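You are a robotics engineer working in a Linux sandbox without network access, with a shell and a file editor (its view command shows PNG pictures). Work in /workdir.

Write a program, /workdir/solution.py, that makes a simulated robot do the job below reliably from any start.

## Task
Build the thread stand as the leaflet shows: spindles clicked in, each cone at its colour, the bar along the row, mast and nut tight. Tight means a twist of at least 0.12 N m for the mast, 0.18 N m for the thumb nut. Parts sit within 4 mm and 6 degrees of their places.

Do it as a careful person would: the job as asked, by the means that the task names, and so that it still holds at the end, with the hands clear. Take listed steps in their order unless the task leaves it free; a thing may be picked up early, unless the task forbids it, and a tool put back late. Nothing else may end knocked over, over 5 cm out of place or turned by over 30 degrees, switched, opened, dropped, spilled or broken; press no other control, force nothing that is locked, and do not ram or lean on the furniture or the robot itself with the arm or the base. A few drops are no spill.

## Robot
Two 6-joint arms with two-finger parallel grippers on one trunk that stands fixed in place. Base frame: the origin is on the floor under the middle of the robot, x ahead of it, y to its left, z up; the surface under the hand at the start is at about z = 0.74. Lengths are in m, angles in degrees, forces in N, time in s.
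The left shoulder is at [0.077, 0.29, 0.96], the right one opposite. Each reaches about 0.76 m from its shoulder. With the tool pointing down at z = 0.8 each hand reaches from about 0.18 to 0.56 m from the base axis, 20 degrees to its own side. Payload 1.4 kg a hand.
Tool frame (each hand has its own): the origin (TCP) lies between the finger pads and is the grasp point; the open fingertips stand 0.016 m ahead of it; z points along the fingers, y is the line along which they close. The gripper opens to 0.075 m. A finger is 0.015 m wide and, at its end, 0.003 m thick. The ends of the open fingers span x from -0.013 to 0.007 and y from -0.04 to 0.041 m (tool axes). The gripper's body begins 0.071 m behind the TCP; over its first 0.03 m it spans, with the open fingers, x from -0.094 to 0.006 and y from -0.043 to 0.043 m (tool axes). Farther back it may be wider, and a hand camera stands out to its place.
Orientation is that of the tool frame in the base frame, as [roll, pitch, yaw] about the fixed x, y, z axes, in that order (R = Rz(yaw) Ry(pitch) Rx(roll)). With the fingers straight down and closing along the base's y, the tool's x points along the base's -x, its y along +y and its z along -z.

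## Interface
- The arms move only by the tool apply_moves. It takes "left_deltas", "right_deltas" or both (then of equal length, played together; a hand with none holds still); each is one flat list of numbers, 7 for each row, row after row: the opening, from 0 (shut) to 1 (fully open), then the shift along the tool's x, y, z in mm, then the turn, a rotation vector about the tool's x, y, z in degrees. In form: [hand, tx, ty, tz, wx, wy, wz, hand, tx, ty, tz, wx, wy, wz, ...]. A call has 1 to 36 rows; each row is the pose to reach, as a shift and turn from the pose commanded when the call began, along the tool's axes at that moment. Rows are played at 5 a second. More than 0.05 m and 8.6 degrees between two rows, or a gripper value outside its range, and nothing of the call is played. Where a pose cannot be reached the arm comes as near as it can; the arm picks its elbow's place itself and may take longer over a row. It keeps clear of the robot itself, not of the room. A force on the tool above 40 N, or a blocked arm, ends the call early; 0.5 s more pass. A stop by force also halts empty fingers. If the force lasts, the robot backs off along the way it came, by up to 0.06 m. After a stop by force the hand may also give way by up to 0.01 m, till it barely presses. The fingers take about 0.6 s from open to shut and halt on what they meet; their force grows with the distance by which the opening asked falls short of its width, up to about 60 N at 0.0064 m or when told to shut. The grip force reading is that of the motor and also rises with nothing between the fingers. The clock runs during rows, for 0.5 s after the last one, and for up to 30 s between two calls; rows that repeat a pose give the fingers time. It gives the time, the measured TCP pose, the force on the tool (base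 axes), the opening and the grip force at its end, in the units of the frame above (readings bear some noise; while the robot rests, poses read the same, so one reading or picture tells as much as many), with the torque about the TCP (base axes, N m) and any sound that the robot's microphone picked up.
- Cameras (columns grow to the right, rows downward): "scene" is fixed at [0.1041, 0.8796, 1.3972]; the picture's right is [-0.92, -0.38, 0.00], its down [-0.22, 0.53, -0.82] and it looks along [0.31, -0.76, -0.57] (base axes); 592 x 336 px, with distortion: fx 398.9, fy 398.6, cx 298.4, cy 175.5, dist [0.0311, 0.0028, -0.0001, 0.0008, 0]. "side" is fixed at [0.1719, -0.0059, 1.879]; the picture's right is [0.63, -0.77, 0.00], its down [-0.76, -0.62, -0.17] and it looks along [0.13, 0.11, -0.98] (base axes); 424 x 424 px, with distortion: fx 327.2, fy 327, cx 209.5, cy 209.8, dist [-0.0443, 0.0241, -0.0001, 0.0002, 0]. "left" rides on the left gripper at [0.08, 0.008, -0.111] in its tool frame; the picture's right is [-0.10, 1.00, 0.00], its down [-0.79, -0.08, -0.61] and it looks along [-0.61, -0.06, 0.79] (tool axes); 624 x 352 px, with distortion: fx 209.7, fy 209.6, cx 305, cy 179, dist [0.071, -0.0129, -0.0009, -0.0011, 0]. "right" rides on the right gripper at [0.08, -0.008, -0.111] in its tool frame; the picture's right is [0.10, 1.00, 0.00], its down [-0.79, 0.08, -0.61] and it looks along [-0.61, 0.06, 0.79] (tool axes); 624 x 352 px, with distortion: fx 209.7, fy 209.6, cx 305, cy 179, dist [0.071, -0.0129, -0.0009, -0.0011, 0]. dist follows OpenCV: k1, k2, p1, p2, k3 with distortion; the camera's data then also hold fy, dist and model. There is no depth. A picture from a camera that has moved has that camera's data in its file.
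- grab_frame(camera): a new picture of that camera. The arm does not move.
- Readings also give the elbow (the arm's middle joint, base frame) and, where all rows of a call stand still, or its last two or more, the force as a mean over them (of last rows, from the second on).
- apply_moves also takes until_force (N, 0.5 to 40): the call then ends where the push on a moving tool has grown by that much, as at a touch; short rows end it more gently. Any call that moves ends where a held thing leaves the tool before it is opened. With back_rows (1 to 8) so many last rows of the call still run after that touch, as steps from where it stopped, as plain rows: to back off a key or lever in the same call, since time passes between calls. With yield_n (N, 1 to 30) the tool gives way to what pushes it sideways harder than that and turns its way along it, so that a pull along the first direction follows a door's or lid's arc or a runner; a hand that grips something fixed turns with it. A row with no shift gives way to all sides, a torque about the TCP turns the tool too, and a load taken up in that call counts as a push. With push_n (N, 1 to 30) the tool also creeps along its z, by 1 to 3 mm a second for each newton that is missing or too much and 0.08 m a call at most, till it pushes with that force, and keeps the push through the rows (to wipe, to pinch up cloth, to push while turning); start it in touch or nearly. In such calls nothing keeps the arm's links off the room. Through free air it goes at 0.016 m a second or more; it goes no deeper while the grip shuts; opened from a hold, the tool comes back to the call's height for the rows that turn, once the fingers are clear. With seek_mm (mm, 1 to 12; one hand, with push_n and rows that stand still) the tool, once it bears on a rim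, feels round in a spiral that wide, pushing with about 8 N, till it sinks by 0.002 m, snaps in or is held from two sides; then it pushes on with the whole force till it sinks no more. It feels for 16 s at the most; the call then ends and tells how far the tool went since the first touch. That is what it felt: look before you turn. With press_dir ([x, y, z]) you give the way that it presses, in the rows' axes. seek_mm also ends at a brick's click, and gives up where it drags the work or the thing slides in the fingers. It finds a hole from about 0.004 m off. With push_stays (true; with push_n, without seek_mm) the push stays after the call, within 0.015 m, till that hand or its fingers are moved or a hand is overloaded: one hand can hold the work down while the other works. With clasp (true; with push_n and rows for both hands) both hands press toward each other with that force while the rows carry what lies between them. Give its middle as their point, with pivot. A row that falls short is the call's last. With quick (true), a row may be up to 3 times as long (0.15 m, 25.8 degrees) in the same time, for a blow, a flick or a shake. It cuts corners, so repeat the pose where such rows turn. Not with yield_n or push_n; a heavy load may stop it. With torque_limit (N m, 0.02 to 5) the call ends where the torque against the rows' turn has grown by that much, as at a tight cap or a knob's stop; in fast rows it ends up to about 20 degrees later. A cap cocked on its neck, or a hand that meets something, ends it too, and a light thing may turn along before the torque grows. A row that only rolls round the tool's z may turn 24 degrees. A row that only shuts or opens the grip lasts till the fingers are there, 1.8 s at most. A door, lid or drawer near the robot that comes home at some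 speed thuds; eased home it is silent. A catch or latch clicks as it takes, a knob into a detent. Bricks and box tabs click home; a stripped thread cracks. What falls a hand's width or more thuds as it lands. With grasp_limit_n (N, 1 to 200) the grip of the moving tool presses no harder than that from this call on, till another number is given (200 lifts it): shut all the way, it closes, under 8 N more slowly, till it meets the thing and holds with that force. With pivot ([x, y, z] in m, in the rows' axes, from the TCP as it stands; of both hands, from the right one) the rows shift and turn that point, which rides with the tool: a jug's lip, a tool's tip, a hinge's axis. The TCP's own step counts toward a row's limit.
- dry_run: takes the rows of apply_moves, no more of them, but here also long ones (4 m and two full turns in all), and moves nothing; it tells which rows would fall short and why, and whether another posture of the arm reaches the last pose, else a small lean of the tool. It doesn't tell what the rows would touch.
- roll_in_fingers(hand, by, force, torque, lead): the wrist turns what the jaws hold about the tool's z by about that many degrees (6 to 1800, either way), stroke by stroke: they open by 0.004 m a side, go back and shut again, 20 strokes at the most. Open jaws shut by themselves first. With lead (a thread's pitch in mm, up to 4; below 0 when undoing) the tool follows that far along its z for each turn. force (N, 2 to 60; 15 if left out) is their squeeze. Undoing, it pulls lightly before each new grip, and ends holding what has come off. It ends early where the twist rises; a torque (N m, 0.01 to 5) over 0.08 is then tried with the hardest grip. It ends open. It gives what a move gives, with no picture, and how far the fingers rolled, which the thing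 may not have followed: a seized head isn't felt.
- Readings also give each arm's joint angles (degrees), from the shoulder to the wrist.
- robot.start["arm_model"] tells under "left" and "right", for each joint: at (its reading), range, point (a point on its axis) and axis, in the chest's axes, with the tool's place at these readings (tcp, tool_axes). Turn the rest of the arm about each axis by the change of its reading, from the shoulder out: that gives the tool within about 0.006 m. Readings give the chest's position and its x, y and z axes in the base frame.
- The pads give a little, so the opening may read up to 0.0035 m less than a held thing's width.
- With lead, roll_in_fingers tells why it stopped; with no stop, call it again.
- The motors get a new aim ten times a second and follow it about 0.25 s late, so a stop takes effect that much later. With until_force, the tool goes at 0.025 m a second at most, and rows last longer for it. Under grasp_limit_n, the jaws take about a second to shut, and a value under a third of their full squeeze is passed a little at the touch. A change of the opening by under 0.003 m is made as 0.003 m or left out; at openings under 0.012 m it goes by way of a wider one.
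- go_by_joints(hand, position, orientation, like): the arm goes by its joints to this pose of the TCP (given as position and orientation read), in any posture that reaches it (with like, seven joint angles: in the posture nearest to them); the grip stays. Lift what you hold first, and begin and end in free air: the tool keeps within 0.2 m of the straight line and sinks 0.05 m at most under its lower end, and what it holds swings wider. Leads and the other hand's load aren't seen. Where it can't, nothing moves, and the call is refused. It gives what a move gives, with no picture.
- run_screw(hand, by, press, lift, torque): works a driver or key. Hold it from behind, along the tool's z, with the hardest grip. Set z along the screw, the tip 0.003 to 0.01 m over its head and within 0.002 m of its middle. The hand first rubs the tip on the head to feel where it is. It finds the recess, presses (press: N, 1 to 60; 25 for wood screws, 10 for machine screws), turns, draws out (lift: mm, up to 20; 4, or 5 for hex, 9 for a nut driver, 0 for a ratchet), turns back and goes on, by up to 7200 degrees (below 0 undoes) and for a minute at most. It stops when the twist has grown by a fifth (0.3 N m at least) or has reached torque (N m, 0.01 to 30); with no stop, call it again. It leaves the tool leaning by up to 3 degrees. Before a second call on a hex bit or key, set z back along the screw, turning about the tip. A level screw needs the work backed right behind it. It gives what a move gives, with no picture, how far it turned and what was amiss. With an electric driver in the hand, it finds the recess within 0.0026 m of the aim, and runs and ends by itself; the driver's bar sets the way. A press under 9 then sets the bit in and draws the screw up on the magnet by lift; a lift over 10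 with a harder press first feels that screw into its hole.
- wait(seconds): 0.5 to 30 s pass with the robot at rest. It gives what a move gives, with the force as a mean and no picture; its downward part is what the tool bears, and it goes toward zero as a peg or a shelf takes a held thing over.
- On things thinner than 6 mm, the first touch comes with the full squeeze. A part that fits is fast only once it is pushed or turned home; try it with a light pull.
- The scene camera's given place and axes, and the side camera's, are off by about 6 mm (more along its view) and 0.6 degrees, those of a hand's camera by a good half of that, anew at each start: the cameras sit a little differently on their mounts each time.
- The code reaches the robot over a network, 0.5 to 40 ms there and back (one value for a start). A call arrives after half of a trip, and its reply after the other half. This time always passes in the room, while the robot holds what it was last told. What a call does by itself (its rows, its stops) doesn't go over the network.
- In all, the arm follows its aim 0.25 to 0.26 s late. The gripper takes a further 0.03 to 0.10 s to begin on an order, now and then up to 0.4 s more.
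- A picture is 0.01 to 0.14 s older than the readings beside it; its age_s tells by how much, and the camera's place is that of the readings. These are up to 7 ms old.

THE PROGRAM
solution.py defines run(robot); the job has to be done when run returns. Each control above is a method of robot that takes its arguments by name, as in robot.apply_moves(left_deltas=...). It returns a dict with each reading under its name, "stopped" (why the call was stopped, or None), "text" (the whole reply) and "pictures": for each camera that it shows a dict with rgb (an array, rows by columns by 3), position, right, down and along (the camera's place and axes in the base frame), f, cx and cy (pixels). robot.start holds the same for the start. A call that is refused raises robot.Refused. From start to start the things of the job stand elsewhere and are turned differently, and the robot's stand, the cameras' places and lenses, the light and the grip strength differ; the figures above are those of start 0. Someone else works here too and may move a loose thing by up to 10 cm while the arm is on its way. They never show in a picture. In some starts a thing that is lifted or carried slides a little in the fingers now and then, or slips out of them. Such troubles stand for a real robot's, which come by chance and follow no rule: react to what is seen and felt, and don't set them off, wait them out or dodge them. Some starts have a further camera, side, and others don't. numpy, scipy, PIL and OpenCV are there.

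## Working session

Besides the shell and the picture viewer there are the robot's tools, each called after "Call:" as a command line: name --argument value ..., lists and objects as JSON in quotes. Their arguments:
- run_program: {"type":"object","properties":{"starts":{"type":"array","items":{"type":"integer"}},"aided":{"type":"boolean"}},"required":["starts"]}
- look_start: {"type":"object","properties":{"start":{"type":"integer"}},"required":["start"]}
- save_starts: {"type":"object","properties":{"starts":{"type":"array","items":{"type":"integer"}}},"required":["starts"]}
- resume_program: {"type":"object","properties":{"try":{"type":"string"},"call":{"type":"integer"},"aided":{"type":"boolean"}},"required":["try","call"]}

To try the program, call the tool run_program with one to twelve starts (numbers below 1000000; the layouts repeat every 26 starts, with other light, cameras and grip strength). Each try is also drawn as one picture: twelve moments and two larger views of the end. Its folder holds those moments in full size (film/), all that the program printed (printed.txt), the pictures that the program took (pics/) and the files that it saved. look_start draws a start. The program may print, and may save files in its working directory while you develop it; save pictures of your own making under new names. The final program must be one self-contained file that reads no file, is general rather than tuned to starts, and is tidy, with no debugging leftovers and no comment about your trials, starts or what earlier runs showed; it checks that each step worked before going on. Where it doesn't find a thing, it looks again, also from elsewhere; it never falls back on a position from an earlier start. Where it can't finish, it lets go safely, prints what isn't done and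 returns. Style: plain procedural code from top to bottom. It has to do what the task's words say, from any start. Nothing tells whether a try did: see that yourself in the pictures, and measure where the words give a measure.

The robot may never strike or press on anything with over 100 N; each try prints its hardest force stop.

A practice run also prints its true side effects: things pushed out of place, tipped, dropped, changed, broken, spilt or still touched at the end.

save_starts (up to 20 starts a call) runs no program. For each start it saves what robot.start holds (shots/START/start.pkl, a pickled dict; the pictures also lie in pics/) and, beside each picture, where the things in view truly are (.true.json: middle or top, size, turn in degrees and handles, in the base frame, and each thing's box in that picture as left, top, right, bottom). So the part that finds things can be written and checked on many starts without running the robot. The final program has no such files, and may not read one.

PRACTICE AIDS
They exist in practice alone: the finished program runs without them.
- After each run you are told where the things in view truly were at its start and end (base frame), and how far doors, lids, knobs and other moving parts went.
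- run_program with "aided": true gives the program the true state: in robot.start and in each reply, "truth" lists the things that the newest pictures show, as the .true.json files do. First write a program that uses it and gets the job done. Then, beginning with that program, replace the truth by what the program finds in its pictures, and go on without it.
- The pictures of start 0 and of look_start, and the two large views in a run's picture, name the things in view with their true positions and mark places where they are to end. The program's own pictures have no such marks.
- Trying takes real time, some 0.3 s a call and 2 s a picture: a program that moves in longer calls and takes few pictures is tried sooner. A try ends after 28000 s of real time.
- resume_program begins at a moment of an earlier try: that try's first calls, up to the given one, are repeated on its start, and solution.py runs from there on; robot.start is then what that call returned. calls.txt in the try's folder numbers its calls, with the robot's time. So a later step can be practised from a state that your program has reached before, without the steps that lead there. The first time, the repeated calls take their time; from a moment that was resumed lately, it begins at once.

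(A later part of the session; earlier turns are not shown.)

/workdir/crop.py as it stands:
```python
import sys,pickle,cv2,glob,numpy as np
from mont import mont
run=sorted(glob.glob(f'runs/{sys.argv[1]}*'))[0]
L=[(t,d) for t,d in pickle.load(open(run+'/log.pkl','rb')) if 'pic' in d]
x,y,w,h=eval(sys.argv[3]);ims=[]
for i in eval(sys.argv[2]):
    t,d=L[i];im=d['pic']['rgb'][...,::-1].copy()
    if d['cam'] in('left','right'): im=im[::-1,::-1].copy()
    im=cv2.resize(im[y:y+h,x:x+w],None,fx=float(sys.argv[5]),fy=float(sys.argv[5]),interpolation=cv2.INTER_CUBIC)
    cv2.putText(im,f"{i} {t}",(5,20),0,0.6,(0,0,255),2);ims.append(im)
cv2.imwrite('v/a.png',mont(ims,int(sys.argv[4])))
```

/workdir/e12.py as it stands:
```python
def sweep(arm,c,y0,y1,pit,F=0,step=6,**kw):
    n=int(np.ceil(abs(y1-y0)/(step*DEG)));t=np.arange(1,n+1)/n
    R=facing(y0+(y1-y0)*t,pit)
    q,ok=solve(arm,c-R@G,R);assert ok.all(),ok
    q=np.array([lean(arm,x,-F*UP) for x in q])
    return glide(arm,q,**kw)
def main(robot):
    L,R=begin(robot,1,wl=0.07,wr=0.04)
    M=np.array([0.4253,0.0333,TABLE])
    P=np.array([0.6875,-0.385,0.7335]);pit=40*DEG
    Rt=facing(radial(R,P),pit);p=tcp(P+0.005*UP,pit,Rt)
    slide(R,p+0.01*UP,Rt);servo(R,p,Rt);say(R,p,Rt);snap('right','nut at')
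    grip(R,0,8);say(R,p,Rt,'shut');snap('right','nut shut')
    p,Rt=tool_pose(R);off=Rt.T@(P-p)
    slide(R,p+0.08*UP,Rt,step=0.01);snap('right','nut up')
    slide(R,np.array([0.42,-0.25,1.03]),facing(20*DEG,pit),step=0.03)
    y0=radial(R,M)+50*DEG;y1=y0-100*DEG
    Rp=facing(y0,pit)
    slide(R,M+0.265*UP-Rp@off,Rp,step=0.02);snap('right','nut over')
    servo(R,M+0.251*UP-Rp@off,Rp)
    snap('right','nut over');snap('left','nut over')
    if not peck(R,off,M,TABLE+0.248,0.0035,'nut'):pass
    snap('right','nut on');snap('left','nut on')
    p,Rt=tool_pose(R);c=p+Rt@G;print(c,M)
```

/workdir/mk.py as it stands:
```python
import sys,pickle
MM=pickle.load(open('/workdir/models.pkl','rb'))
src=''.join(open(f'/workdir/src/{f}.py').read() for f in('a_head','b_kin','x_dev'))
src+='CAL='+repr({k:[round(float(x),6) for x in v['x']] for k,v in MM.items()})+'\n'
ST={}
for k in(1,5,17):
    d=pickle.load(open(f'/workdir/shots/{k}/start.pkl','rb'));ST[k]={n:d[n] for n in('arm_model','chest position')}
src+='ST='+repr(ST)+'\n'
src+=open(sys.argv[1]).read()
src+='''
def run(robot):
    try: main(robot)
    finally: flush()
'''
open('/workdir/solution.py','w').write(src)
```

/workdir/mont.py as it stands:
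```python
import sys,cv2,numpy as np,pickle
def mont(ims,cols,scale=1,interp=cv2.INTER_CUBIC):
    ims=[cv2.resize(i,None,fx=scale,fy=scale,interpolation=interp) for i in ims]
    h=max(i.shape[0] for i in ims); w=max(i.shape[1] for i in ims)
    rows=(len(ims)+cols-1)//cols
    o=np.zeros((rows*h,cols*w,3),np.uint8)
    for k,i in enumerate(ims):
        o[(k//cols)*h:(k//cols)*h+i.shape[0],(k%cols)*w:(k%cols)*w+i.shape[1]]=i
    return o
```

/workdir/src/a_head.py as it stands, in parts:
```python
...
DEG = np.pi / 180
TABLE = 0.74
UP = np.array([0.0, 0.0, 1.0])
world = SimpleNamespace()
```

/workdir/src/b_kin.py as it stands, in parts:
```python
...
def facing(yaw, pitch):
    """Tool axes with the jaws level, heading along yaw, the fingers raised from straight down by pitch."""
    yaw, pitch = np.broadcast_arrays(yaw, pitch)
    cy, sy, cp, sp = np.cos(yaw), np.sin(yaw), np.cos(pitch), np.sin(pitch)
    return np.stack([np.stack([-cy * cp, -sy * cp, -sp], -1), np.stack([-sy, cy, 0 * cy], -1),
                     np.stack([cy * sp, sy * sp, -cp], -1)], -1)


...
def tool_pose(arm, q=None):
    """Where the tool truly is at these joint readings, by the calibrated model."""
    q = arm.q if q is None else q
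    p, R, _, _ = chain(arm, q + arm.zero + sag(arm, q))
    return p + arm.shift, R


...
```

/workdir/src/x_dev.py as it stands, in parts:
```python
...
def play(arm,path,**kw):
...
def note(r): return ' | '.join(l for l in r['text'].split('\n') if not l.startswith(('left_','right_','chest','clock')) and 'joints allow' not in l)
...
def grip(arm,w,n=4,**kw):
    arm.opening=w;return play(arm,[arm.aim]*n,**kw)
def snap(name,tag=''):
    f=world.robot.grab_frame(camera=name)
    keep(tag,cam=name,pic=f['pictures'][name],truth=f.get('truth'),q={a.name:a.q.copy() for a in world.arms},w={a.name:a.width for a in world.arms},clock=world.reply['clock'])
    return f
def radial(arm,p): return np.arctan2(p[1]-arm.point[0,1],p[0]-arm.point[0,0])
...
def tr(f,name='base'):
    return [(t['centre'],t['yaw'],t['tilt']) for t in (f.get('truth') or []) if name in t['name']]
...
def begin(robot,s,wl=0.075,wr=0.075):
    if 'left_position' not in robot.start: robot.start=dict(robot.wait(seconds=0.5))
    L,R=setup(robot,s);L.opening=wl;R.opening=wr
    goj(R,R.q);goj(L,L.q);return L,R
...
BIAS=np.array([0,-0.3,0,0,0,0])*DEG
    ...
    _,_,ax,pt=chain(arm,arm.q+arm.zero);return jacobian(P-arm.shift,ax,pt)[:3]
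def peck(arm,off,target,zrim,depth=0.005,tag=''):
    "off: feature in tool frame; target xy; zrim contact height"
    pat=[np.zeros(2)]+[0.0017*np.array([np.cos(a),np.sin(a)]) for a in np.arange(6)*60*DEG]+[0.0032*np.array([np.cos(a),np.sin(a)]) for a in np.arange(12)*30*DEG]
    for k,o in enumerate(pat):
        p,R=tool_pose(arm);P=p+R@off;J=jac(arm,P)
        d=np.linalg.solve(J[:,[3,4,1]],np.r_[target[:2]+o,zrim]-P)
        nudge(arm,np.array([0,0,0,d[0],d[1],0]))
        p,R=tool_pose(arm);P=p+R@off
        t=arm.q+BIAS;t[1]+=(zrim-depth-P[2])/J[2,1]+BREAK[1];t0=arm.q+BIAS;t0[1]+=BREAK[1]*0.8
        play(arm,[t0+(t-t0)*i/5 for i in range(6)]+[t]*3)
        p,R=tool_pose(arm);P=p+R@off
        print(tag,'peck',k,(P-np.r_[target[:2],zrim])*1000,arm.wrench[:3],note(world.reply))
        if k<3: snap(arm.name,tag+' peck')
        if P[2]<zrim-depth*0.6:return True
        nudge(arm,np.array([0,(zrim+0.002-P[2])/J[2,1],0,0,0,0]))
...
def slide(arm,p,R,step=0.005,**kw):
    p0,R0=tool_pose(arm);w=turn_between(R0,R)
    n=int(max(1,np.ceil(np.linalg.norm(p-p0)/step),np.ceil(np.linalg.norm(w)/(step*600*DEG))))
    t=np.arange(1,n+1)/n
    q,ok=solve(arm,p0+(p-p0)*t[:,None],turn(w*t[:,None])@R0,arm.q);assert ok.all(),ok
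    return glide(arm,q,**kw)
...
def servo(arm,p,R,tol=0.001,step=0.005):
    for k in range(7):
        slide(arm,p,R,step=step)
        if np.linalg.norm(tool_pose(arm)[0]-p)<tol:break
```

View /workdir/v/a.png

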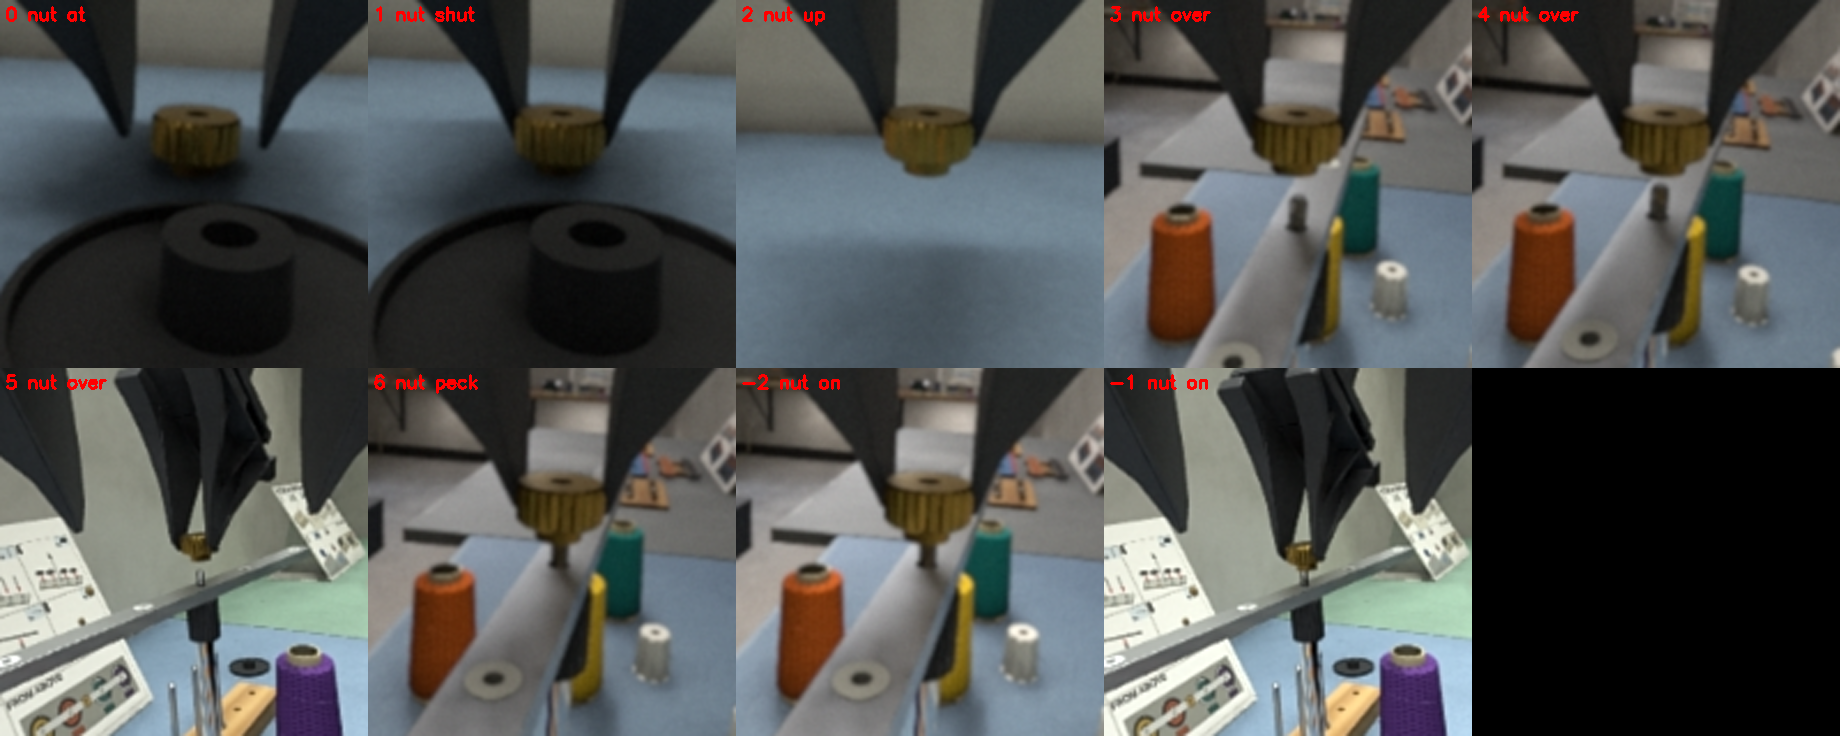

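```bash
cd /workdir && python - <<'E'
s=open('e12.py').read()
s=s[:s.index('def main')]+'''def main(robot):
    L,R=begin(robot,1,wl=0.07,wr=0)
    M=np.array([0.4256,0.0333,TABLE]);pit=40*DEG
    y0=radial(R,M)+50*DEG;y1=y0-100*DEG
    def where(tag):
        p,Rt=tool_pose(R);c=p+Rt@G;print(tag,(c-M)*1000,'yaw %.1f'%np.degrees(np.arctan2(Rt[1,2],Rt[0,2])),R.wrench,R.width,note(world.reply)[38:]);return c
    c=where('start')
    for k in range(3):
        p,Rt=tool_pose(R);slide(R,p-0.003*UP,Rt,learn=False);c=where('down')
    snap('right','down');snap('left','down')
    for k in range(14):
        sweep(R,np.r_[M[:2],c[2]-0.001],y0,y1,pit,learn=False);c=where('stroke %d'%k)
        f=snap('right','turned');print(tr(f,'bar'))
        if abs(R.wrench[5])>0.3:break
        R.opening=0.036;play(R,[R.q+BIAS]*4)
        sweep(R,np.r_[M[:2],c[2]],y1,y0,pit)
        Rp=facing(y0,pit);servo(R,np.r_[M[:2],c[2]]-Rp@G,Rp)
        grip(R,0,5);c=where('regrip')
    snap('right','end');snap('left','end')
'''
open('e12.py','w').write(s)
E
python mk.py e12.py
```

```text
(no output)
```

Call:
resume_program --try "032_start1" --call 492 --aided true

```text
start 1: the program ran to its end; ended at 1418 s after 107 calls; force stops 0; side effects: ts mast is still touched; ts nut is still touched; picture: runs/033_start1/film.png
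truly, at the start (base frame, m): thread stand base middle [0.42, 0.034, 0.755], turned -95.0 degrees; cone dish middle [0.612, -0.39, 0.747], turned -3.0 degrees; cone adapter middle [0.49, 0.332, 0.761], turned 42.0 degrees; yellow thread cone middle [0.413, 0.294, 0.796], turned -100.0 degrees; cone dish middle [0.452, -0.289, 0.747], turned 85.0 degrees; cone adapter middle [0.559, 0.234, 0.761], turned 79.0 degrees; orange thread cone middle [0.3, 0.273, 0.796], turned -170.0 degrees; cone dish middle [0.292, -0.207, 0.747], turned -73.0 degrees; cone adapter middle [0.571, 0.159, 0.761], turned -15.0 degrees; teal thread cone middle [0.453, 0.437, 0.796], turned -162.0 degrees; cone dish middle [0.296, -0.322, 0.747], turned -163.0 degrees; cone adapter middle [0.537, -0.014, 0.761], turned -90.0 degrees; purple thread cone middle [0.317, 0.444, 0.796], turned -152.0 degrees; thread guide bar middle [0.294, 0.025, 0.758], turned -78.0 degrees; spindle middle [0.545, -0.088, 0.799], turned -88.0 degrees; spindle middle [0.547, -0.133, 0.799], turned -88.0 degrees
truly, at the end (base frame, m): thread stand base middle [0.421, 0.034, 0.755], turned -95.0 degrees; cone dish middle [0.612, -0.39, 0.747], turned -3.0 degrees; cone adapter middle [0.49, 0.332, 0.761], turned 42.0 degrees; yellow thread cone middle [0.413, 0.294, 0.796], turned -100.0 degrees; cone dish middle [0.413, -0.106, 0.781], turned 104.0 degrees; cone adapter middle [0.559, 0.234, 0.761], turned 79.0 degrees; orange thread cone middle [0.3, 0.273, 0.796], turned -170.0 degrees; cone dish middle [0.292, -0.207, 0.747], turned -73.0 degrees; cone adapter middle [0.571, 0.159, 0.761], turned -15.0 degrees; teal thread cone middle [0.453, 0.437, 0.796], turned -162.0 degrees; cone dish middle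 [0.296, -0.322, 0.747], turned -163.0 degrees; purple thread cone middle [0.413, -0.105, 0.834], turned 124.0 degrees; thread guide bar middle [0.425, 0.034, 0.974], turned -95.0 degrees; spindle middle [0.545, -0.088, 0.799], turned -89.0 degrees; spindle middle [0.546, -0.133, 0.799], turned -89.0 degrees; spindle middle [0.547, -0.178, 0.799], turned -89.0 degrees
.06 -0.01] 0.0 
stroke 3 [ -0.54   0.29 262.43] yaw -7.3 [-1.2  -1.7  -1.4   0.05 -0.02  0.01] 0.0 
[([0.426, 0.033, 0.974], -95.0, 0)]
regrip [ -0.02   0.07 262.75] yaw 92.2 [ 0.1  -0.9   0.   -0.01 -0.02  0.01] 0.0 
stroke 4 [ -0.17   0.33 262.13] yaw -7.1 [-1.1  -1.8  -0.1  -0.01 -0.02  0.01] 0.0 
[([0.426, 0.033, 0.974], -95.0, 0)]
regrip [  0.11  -0.01 262.45] yaw 92.3 [-1.2  -0.9  -1.2   0.01 -0.03 -0.01] 0.0 
stroke 5 [ -0.45   0.91 263.26] yaw -6.8 [ 0.2  -0.7  -0.5  -0.01 -0.02  0.01] 0.0 
[([0.426, 0.033, 0.974], -95.0, 0)]
regrip [ -0.34  -0.91 263.29] yaw 92.5 [-0.1   1.5   0.5   0.01  0.02  0.01] 0.0 
stroke 6 [ -0.77  -0.13 262.27] yaw -7.5 [-1.2  -1.4  -1.1   0.01 -0.01  0.01] 0.0 
[([0.426, 0.033, 0.974], -95.0, 0)]
regrip [ -0.84  -0.37 261.93] yaw 92.8 [-0.6   0.7  -0.6   0.02  0.01  0.01] 0.0 
stroke 7 [ -0.36   0.57 260.16] yaw -7.4 [ 0.9  -0.1  -0.4  -0.02 -0.01  0.  ] 0.0 
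[([0.426, 0.033, 0.974], -95.0, 0)]
regrip [  0.14  -0.78 259.99] yaw 92.4 [ 0.3  -0.7  -0.7  -0.01 -0.04 -0.01] 0.0 
stroke 8 [ -0.15   0.54 257.9 ] yaw -7.2 [ 0.4  -0.9  -0.7   0.    0.01  0.  ] 0.0 
[([0.426, 0.033, 0.974], -95.0, 0)]
regrip [ -0.15   0.54 257.66] yaw 92.7 [1.4  1.4  1.1  0.02 0.01 0.  ] 0.0 
stroke 9 [  0.02   1.37 257.65] yaw -7.0 [ 0.   -1.6  -1.5   0.02 -0.02  0.05] 0.0 
[([0.426, 0.033, 0.974], -95.0, 0)]
regrip [ -0.39   0.01 258.24] yaw 92.4 [-1.6  -0.6  -1.2   0.05  0.   -0.02] 0.0 
stroke 10 [ -0.07   1.67 256.72] yaw -6.8 [-1.3  -1.8  -2.    0.03 -0.02  0.  ] 0.0 
[([0.426, 0.033, 0.974], -95.0, 0)]
regrip [ -0.1   -0.26 256.72] yaw 92.4 [ 0.2  -0.7   0.4  -0.02 -0.04 -0.02] 0.0 
stroke 11 [  0.52   2.72 255.47] yaw -6.6 [-2.4  -1.9  -1.4   0.03 -0.01 -0.02] 0.0 
[([0.426, 0.033, 0.974], -95.0, 0)]
regrip [  0.49   0.29 254.88] yaw 92.3 [ 1.4   0.7   1.   -0.01 -0.02 -0.07] 0.0041 
!! stopped in row 18 (right hand): the held thing left the tool; the commanded pose is now the measured one stops so far: 1, the hardest at 42 N | stopped in row 18 (right hand): the held thing left the tool; the commanded pose is now the measured one
stroke 12 [ -0.39   3.75 252.56] yaw -3.4 [ 0.7   0.6   0.7  -0.04  0.04 -0.02] 0.0 
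[([0.425, 0.034, 0.974], -95.0, 0)]
regrip [  0.56  -0.9  252.52] yaw 92.2 [-0.5  -0.2  -0.7   0.    0.06 -0.02] 0.0043 
stroke 13 [  0.71  -0.66 252.72] yaw -7.0 [-0.5  -1.4  -0.3   0.02 -0.01  0.08] 0.0044 
[([0.425, 0.034, 0.974], -95.0, 0)]
regrip [  0.73  -0.54 253.29] yaw 91.9 [ 1.    0.2  -0.4  -0.02  0.08 -0.05] 0.0043
```

```bash
cd /workdir && head -20 runs/033_start1/printed.txt; python crop.py 033 "range(len(L))" "(230,130,160,160)" 6 1.9
```

```text
start [  0.52   0.72 261.61] yaw 93.0 [-0.3   0.8  -0.4   0.    0.    0.04] 0.0238 
down [  0.65   0.74 261.77] yaw 92.8 [ 0.3   0.6   1.5  -0.05  0.03 -0.02] 0.0238 
down [  0.86   0.65 261.89] yaw 92.7 [ 2.3   1.    3.8  -0.03  0.03  0.02] 0.0238 
down [  0.88   0.66 261.89] yaw 92.5 [ 2.7   2.2   3.1  -0.06  0.03  0.  ] 0.0238 
stroke 0 [ -0.66   0.12 261.78] yaw -6.7 [-1.8  -2.4  -3.2   0.04  0.01  0.03] 0.0238 
[([0.426, 0.033, 0.974], -95.0, 0)]
HEARD heard: thud, thud | stops so far: 1, the hardest at 42 N
regrip [ -0.52  -0.34 262.07] yaw 92.4 [-0.2   0.4  -0.8   0.02  0.03  0.01] 0.0 
stroke 1 [ -0.89   0.48 261.7 ] yaw -7.0 [-1.8  -1.4  -1.5   0.   -0.05  0.03] 0.0 
[([0.426, 0.033, 0.974], -95.0, 0)]
regrip [  0.45   0.26 261.83] yaw 92.2 [-0.9   0.3   0.1   0.   -0.03  0.01] 0.0 
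stroke 2 [ -1.11   0.42 262.22] yaw -7.0 [-1.1  -0.6   0.1  -0.01 -0.02  0.  ] 0.0 
[([0.426, 0.033, 0.974], -95.0, 0)]
regrip [ -0.5   -0.54 262.33] yaw 92.4 [ 1.3   0.9   0.2   0.    0.06 -0.01] 0.0 
stroke 3 [ -0.54   0.29 262.43] yaw -7.3 [-1.2  -1.7  -1.4   0.05 -0.02  0.01] 0.0 
[([0.426, 0.033, 0.974], -95.0, 0)]
regrip [ -0.02   0.07 262.75] yaw 92.2 [ 0.1  -0.9   0.   -0.01 -0.02  0.01] 0.0 
stroke 4 [ -0.17   0.33 262.13] yaw -7.1 [-1.1  -1.8  -0.1  -0.01 -0.02  0.01] 0.0 
[([0.426, 0.033, 0.974], -95.0, 0)]
regrip [  0.11  -0.01 262.45] yaw 92.3 [-1.2  -0.9  -1.2   0.01 -0.03 -0.01] 0.0 
```

View /workdir/v/a.png

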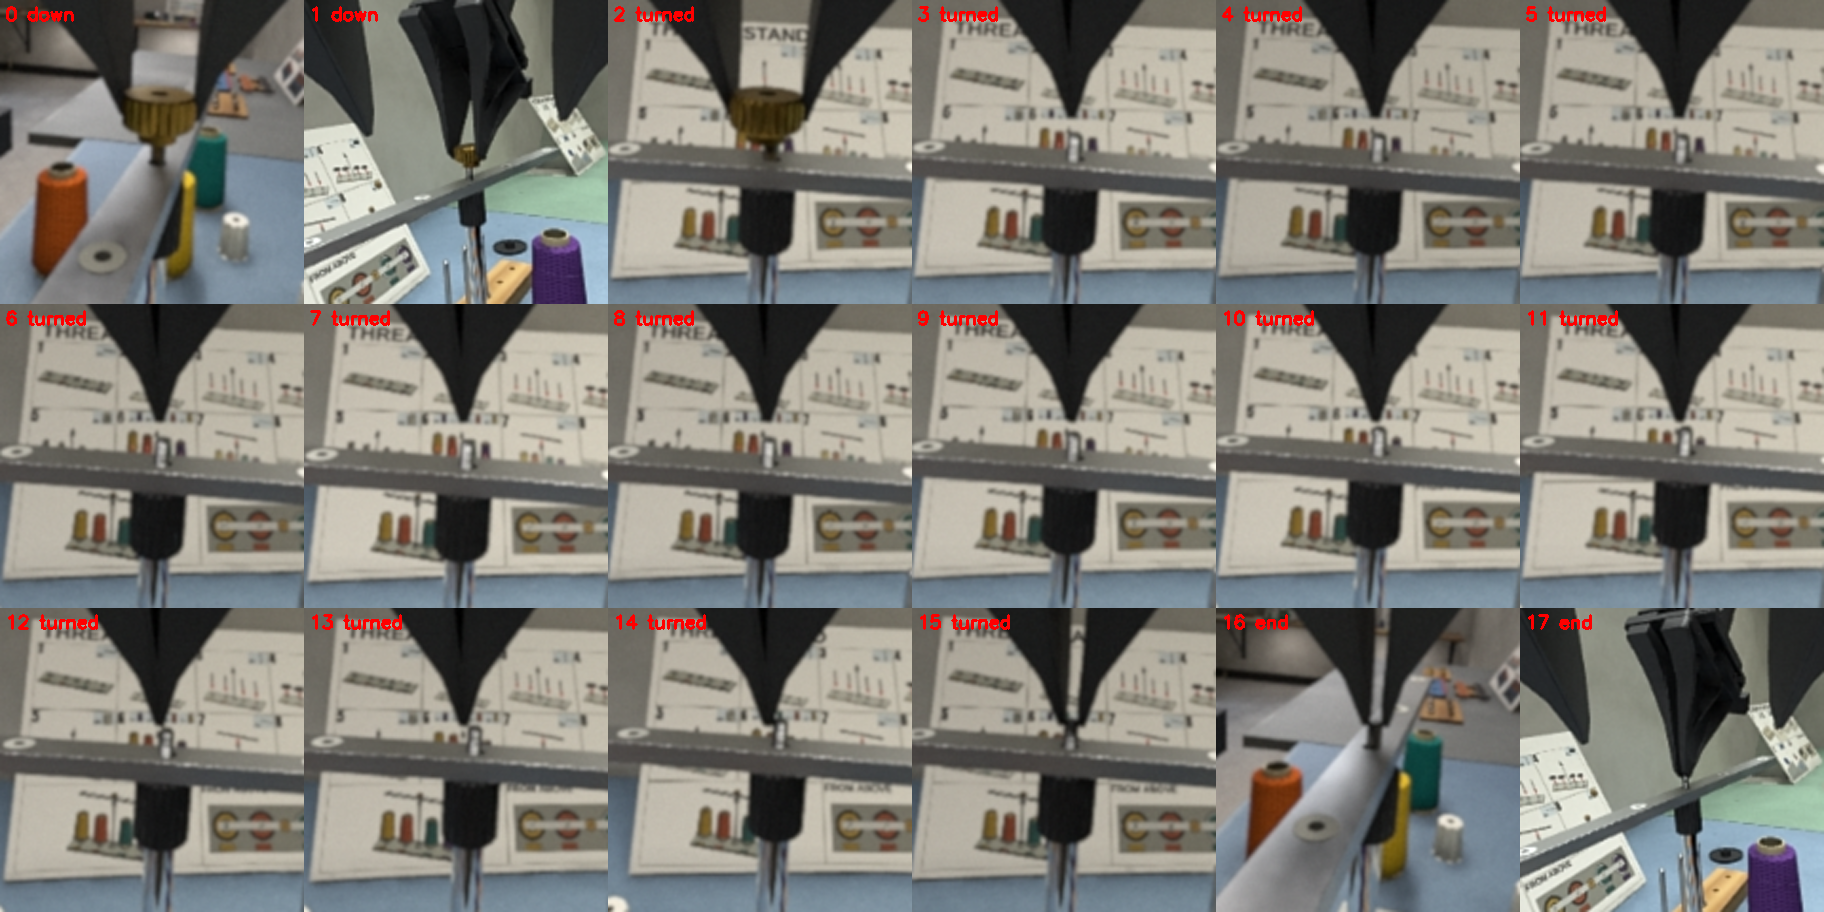

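```bash
cd /workdir && python - <<'E'
s=open('e12.py').read()
s=s[:s.index('def main')]+'''def main(robot):
    L,R=begin(robot,1,wl=0.07,wr=0)
    M=np.array([0.4256,0.0333,TABLE]);pit=40*DEG
    y0=radial(R,M)+50*DEG;y1=y0-100*DEG
    global G
    G=G+facing(y0,pit).T@[0,0.002,0]
    def where(tag):
        p,Rt=tool_pose(R);c=p+Rt@G;print(tag,(c-M)*1000,'yaw %.1f'%np.degrees(np.arctan2(Rt[1,2],Rt[0,2])),R.wrench,R.width,note(world.reply)[38:]);return c
    c=where('start');Rp=facing(y0,pit)
    servo(R,np.r_[M[:2],c[2]+0.003]-Rp@G,Rp)
    peck(R,G,M,c[2],0.0032,'nut');c=where('pecked')
    snap('right','pecked')
    for k in range(3):
        p,Rt=tool_pose(R);slide(R,p-0.003*UP,Rt,learn=False);c=where('down')
    snap('right','down');snap('left','down')
    sweep(R,np.r_[M[:2],c[2]-0.001],y0,y1,pit,F=3,learn=False);c=where('stroke');snap('right','turned');snap('left','turned')
    p,Rt=tool_pose(R);slide(R,p+0.005*UP,Rt,learn=False);where('pull');snap('right','pulled')
'''
open('e12.py','w').write(s)
E
python mk.py e12.py
```

```text
(no output)
```

Call:
resume_program --try "032_start1" --call 492 --aided true

```text
start 1: the program ran to its end; ended at 1426 s after 151 calls; force stops 0; side effects: ts nut is still touched; picture: runs/034_start1/film.png
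truly, at the start (base frame, m): thread stand base middle [0.42, 0.034, 0.755], turned -95.0 degrees; cone dish middle [0.612, -0.39, 0.747], turned -3.0 degrees; cone adapter middle [0.49, 0.332, 0.761], turned 42.0 degrees; yellow thread cone middle [0.413, 0.294, 0.796], turned -100.0 degrees; cone dish middle [0.452, -0.289, 0.747], turned 85.0 degrees; cone adapter middle [0.559, 0.234, 0.761], turned 79.0 degrees; orange thread cone middle [0.3, 0.273, 0.796], turned -170.0 degrees; cone dish middle [0.292, -0.207, 0.747], turned -73.0 degrees; cone adapter middle [0.571, 0.159, 0.761], turned -15.0 degrees; teal thread cone middle [0.453, 0.437, 0.796], turned -162.0 degrees; cone dish middle [0.296, -0.322, 0.747], turned -163.0 degrees; cone adapter middle [0.537, -0.014, 0.761], turned -90.0 degrees; purple thread cone middle [0.317, 0.444, 0.796], turned -152.0 degrees; thread guide bar middle [0.294, 0.025, 0.758], turned -78.0 degrees; spindle middle [0.545, -0.088, 0.799], turned -88.0 degrees; spindle middle [0.547, -0.133, 0.799], turned -88.0 degrees
truly, at the end (base frame, m): thread stand base middle [0.421, 0.034, 0.755], turned -95.0 degrees; cone dish middle [0.612, -0.39, 0.747], turned -3.0 degrees; cone adapter middle [0.49, 0.332, 0.761], turned 42.0 degrees; yellow thread cone middle [0.413, 0.294, 0.796], turned -100.0 degrees; cone dish middle [0.413, -0.106, 0.781], turned 104.0 degrees; cone adapter middle [0.559, 0.234, 0.761], turned 79.0 degrees; orange thread cone middle [0.3, 0.273, 0.796], turned -170.0 degrees; cone dish middle [0.292, -0.207, 0.747], turned -73.0 degrees; cone adapter middle [0.571, 0.159, 0.761], turned -15.0 degrees; teal thread cone middle [0.453, 0.437, 0.796], turned -162.0 degrees; cone dish middle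 [0.296, -0.322, 0.747], turned -163.0 degrees; purple thread cone middle [0.413, -0.106, 0.834], turned 124.0 degrees; thread guide bar middle [0.426, 0.033, 0.974], turned -95.0 degrees; spindle middle [0.545, -0.088, 0.799], turned -89.0 degrees; spindle middle [0.546, -0.133, 0.799], turned -89.0 degrees; spindle middle [0.547, -0.178, 0.799], turned -89.0 degrees
start [  0.52   2.72 261.6 ] yaw 93.0 [-0.3   0.8  -0.4   0.    0.    0.04] 0.0238 
nut peck 0 [-1.39 -0.34 -0.75] [-0.8 -0.9  2.1] stops so far: 1, the hardest at 42 N
nut peck 1 [ 1.19 -0.42 -1.  ] [-2.  -0.7  2.3] stops so far: 1, the hardest at 42 N
nut peck 2 [ 0.94  1.68 -0.84] [-2.5 -0.6  0.1] stops so far: 1, the hardest at 42 N
nut peck 3 [-0.84  2.17 -0.68] [-1.  -0.3  2.1] stops so far: 1, the hardest at 42 N
nut peck 4 [-1.51  0.4  -0.77] [-0.6 -0.8  0.8] stops so far: 1, the hardest at 42 N
nut peck 5 [-1.68 -0.8  -1.03] [-1.  -1.   1.9] stops so far: 1, the hardest at 42 N
nut peck 6 [ 0.6  -1.   -1.15] [-1.7 -0.5  2. ] stops so far: 1, the hardest at 42 N
nut peck 7 [ 2.93  0.64 -0.91] [ 0.1 -0.2  2.1] stops so far: 1, the hardest at 42 N
nut peck 8 [ 2.    1.83 -0.94] [-1.1  0.1  2.2] stops so far: 1, the hardest at 42 N
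nut peck 9 [ 1.87  2.64 -0.99] [-2.3 -0.7  1.4] stops so far: 1, the hardest at 42 N
nut peck 10 [-0.12  3.61 -0.91] [-1.2  0.   1.9] stops so far: 1, the hardest at 42 N
nut peck 11 [-1.7   3.17 -0.98] [-1.1 -1.   2.8] stops so far: 1, the hardest at 42 N
nut peck 12 [-2.76  2.24 -1.11] [-1.1 -1.6  0.6] stops so far: 1, the hardest at 42 N
nut peck 13 [-3.04  0.54 -0.98] [-0.9 -1.1  1.3] stops so far: 1, the hardest at 42 N
nut peck 14 [-3.56 -1.62 -1.66] [-2.3 -1.2  0.9] stops so far: 1, the hardest at 42 N
nut peck 15 [-1.46 -1.21 -1.01] [-1.6 -0.9  2.3] stops so far: 1, the hardest at 42 N
nut peck 16 [-0.14 -2.87 -2.22] [-0.4 -1.  -0.5] stops so far: 1, the hardest at 42 N
pecked [ -0.14  -2.87 259.38] yaw 91.4 [-0.4  -1.   -0.5   0.02  0.01 -0.01] 0.0238 
down [ -1.37  -3.9  257.54] yaw 91.8 [ 2.3   0.9   0.9  -0.03  0.02 -0.03] 0.0238 
down [ -1.04  -4.74 257.16] yaw 91.7 [ 0.6   0.7   0.4  -0.02  0.02 -0.04] 0.0238 
down [ -0.77  -5.04 257.21] yaw 91.5 [ 1.5   1.2   1.2  -0.02  0.   -0.03] 0.0238 
stroke [ -1.53   2.47 256.09] yaw -6.6 [-0.4  -0.7   1.2  -0.02 -0.02 -0.01] 0.0238 
pull [ -2.48   2.33 262.44] yaw -6.6 [-0.2   0.3  -0.2  -0.01 -0.02  0.  ] 0.0238
```

```bash
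cd /workdir && python crop.py 034 "range(len(L))" "(270,160,90,90)" 5 4
```

```text
(no output)
```

View /workdir/v/a.png

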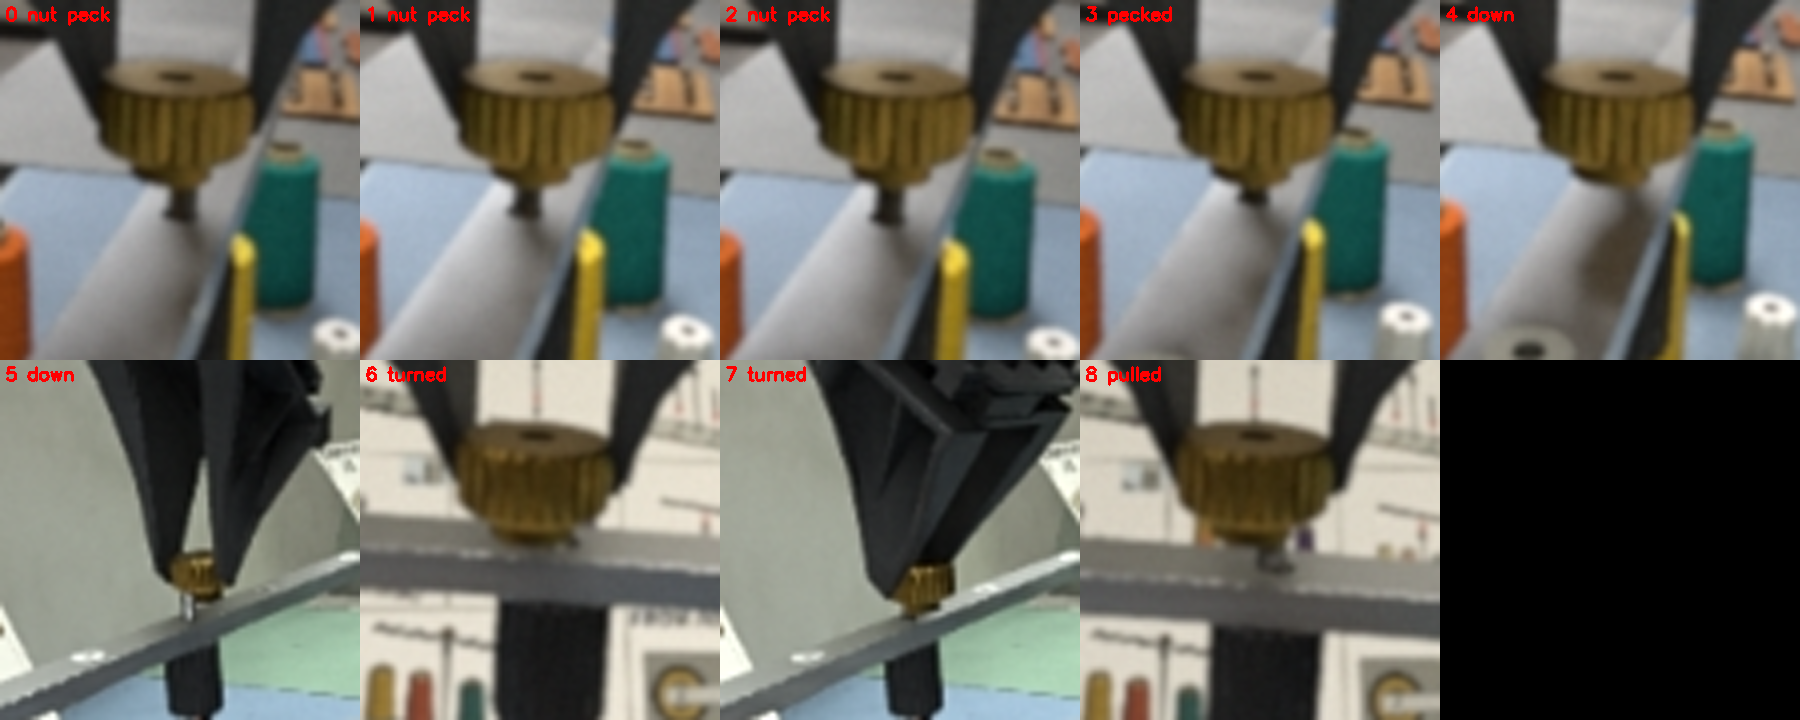

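```bash
cd /workdir && sed -i 's/G=G+facing(y0,pit).T@\[0,0.002,0\]/G=G+facing(y0,pit).T@[0,-0.004,0]/; s/M=np.array(\[0.4256,0.0333,TABLE\])/M=np.array([0.4262,0.0323,TABLE])/; s/peck(R,G,M,c\[2\],0.0032,.nut.)/peck(R,G,M,c[2],0.0032,"nut",7)/' e12.py && sed -i "s/def peck(arm,off,target,zrim,depth=0.005,tag=''):/def peck(arm,off,target,zrim,depth=0.005,tag='',most=19):/; s/for k,o in enumerate(pat):/for k,o in enumerate(pat[:most]):/" src/x_dev.py && python mk.py e12.py && grep -n "peck\|G=G\|M=np" e12.py
```

```text
9:    M=np.array([0.4262,0.0323,TABLE]);pit=40*DEG
12:    G=G+facing(y0,pit).T@[0,-0.004,0]
17:    peck(R,G,M,c[2],0.0032,"nut",7);c=where('pecked')
18:    snap('right','pecked')
```

Call:
resume_program --try "032_start1" --call 492 --aided true

```text
start 1: the program ran to its end; ended at 1243 s after 40 calls; force stops 0; side effects: ts nut is still touched; picture: runs/035_start1/film.png
truly, at the start (base frame, m): thread stand base middle [0.42, 0.034, 0.755], turned -95.0 degrees; cone dish middle [0.612, -0.39, 0.747], turned -3.0 degrees; cone adapter middle [0.49, 0.332, 0.761], turned 42.0 degrees; yellow thread cone middle [0.413, 0.294, 0.796], turned -100.0 degrees; cone dish middle [0.452, -0.289, 0.747], turned 85.0 degrees; cone adapter middle [0.559, 0.234, 0.761], turned 79.0 degrees; orange thread cone middle [0.3, 0.273, 0.796], turned -170.0 degrees; cone dish middle [0.292, -0.207, 0.747], turned -73.0 degrees; cone adapter middle [0.571, 0.159, 0.761], turned -15.0 degrees; teal thread cone middle [0.453, 0.437, 0.796], turned -162.0 degrees; cone dish middle [0.296, -0.322, 0.747], turned -163.0 degrees; cone adapter middle [0.537, -0.014, 0.761], turned -90.0 degrees; purple thread cone middle [0.317, 0.444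, 0.796], turned -152.0 degrees; thread guide bar middle [0.294, 0.025, 0.758], turned -78.0 degrees; spindle middle [0.545, -0.088, 0.799], turned -88.0 degrees; spindle middle [0.547, -0.133, 0.799], turned -88.0 degrees
truly, at the end (base frame, m): thread stand base middle [0.421, 0.034, 0.755], turned -95.0 degrees; cone dish middle [0.612, -0.39, 0.747], turned -3.0 degrees; cone adapter middle [0.49, 0.332, 0.761], turned 42.0 degrees; yellow thread cone middle [0.413, 0.294, 0.796], turned -100.0 degrees; cone dish middle [0.413, -0.106, 0.781], turned 104.0 degrees; cone adapter middle [0.559, 0.234, 0.761], turned 79.0 degrees; orange thread cone middle [0.3, 0.273, 0.796], turned -170.0 degrees; cone dish middle [0.292, -0.207, 0.747], turned -73.0 degrees; cone adapter middle [0.571, 0.159, 0.761], turned -15.0 degrees; teal thread cone middle [0.453, 0.437, 0.796], turned -162.0 degrees; cone dish middle [0.296, -0.322, 0.747], turned -163.0 degrees; purple thread cone middle [0.413, -0.105, 0.834], turned 124.0 degrees; thread guide bar middle [0.426, 0.033, 0.974], turned -95.0 degrees; spindle middle [0.545, -0.088, 0.799], turned -89.0 degrees; spindle middle [0.546, -0.133, 0.799], turned -89.0 degrees; spindle middle [0.547, -0.178, 0.799], turned -89.0 degrees
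start [ -0.06  -2.28 261.63] yaw 93.0 [-0.3   0.8  -0.4   0.    0.    0.04] 0.0238 
nut peck 0 [ 0.31  0.59 -1.88] [-0.8 -1.2  0.7] stops so far: 1, the hardest at 42 N
nut peck 1 [ 0.82 -2.52 -0.89] [-1.5 -1.1  0.6] stops so far: 1, the hardest at 42 N
nut peck 2 [ 1.03  1.48 -2.55] [-2.1 -1.3  1.8] stops so far: 1, the hardest at 42 N
pecked [  1.03   1.48 259.08] yaw 92.7 [-2.1  -1.3   1.8  -0.02  0.04  0.03] 0.0238 
down [ -0.13   1.49 258.  ] yaw 92.9 [1.7  1.5  1.9  0.02 0.12 0.  ] 0.0238 
down [ -0.19   1.51 258.  ] yaw 92.8 [ 2.6   2.1   4.2  -0.09  0.16  0.06] 0.0238 
down [ -0.23   1.3  257.97] yaw 92.6 [ 3.9   1.4   2.   -0.11  0.34  0.06] 0.0238 
stroke [  0.59   0.29 256.68] yaw -7.0 [-0.1  -1.   -0.1  -0.06  0.03  0.03] 0.0238 
pull [  0.99   0.62 257.82] yaw -7.4 [-0.2  -2.2  -3.    0.27 -0.17 -0.01] 0.0238
```

```bash
cd /workdir && python crop.py 035 "range(len(L))" "(270,160,90,90)" 5 4
```

```text
(no output)
```

View /workdir/v/a.png

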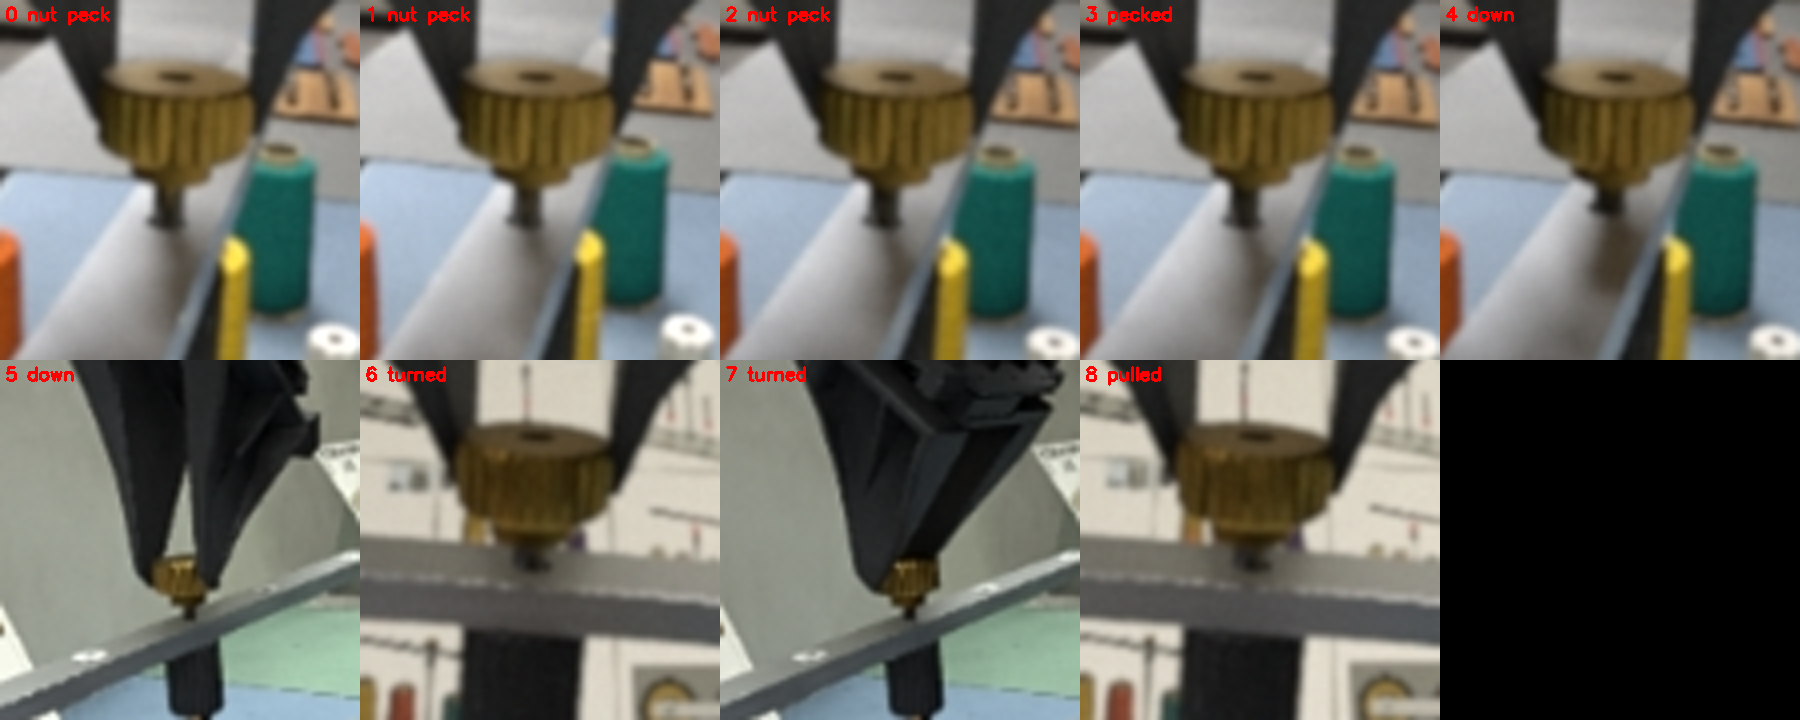

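```bash
cd /workdir && python - <<'E'
s=open('e12.py').read()
s=s[:s.index('def main')]+'''def main(robot):
    L,R=begin(robot,1,wl=0.07,wr=0)
    M=np.array([0.4264,0.0328,TABLE]);pit=40*DEG
    y0=radial(R,M)+50*DEG;y1=y0-100*DEG
    def where(tag):
        p,Rt=tool_pose(R);c=p+Rt@G;print(tag,(c-M)*1000,'yaw %.1f'%np.degrees(np.arctan2(Rt[1,2],Rt[0,2])),R.wrench[2:],R.width,note(world.reply)[38:],end=' ');return c
    z=where('start')[2]-0.0015
    for k in range(24):
        R.opening=0.036;play(R,[R.q+BIAS]*4)
        sweep(R,np.r_[M[:2],z],y1,y0,pit)
        Rp=facing(y0,pit);servo(R,np.r_[M[:2],z]-Rp@G,Rp,tol=0.0015)
        grip(R,0,5)
        if R.width<0.02:break
        sweep(R,np.r_[M[:2],z-0.0003],y0,y1,pit,learn=False);c=where('stroke %d'%k);z-=0.00028
        f=snap('right','turned');b=tr(f,'bar');print(b)
        if abs(b[0][1]+95)>3 or abs(np.arctan2(*tool_pose(R)[1][1::-1,2])-y1)>2*DEG:break
    snap('left','end')
'''
open('e12.py','w').write(s)
E
python mk.py e12.py; tail -1 runs/035_start1/calls.txt
```

```text
532 1243.3 s grab_frame
```

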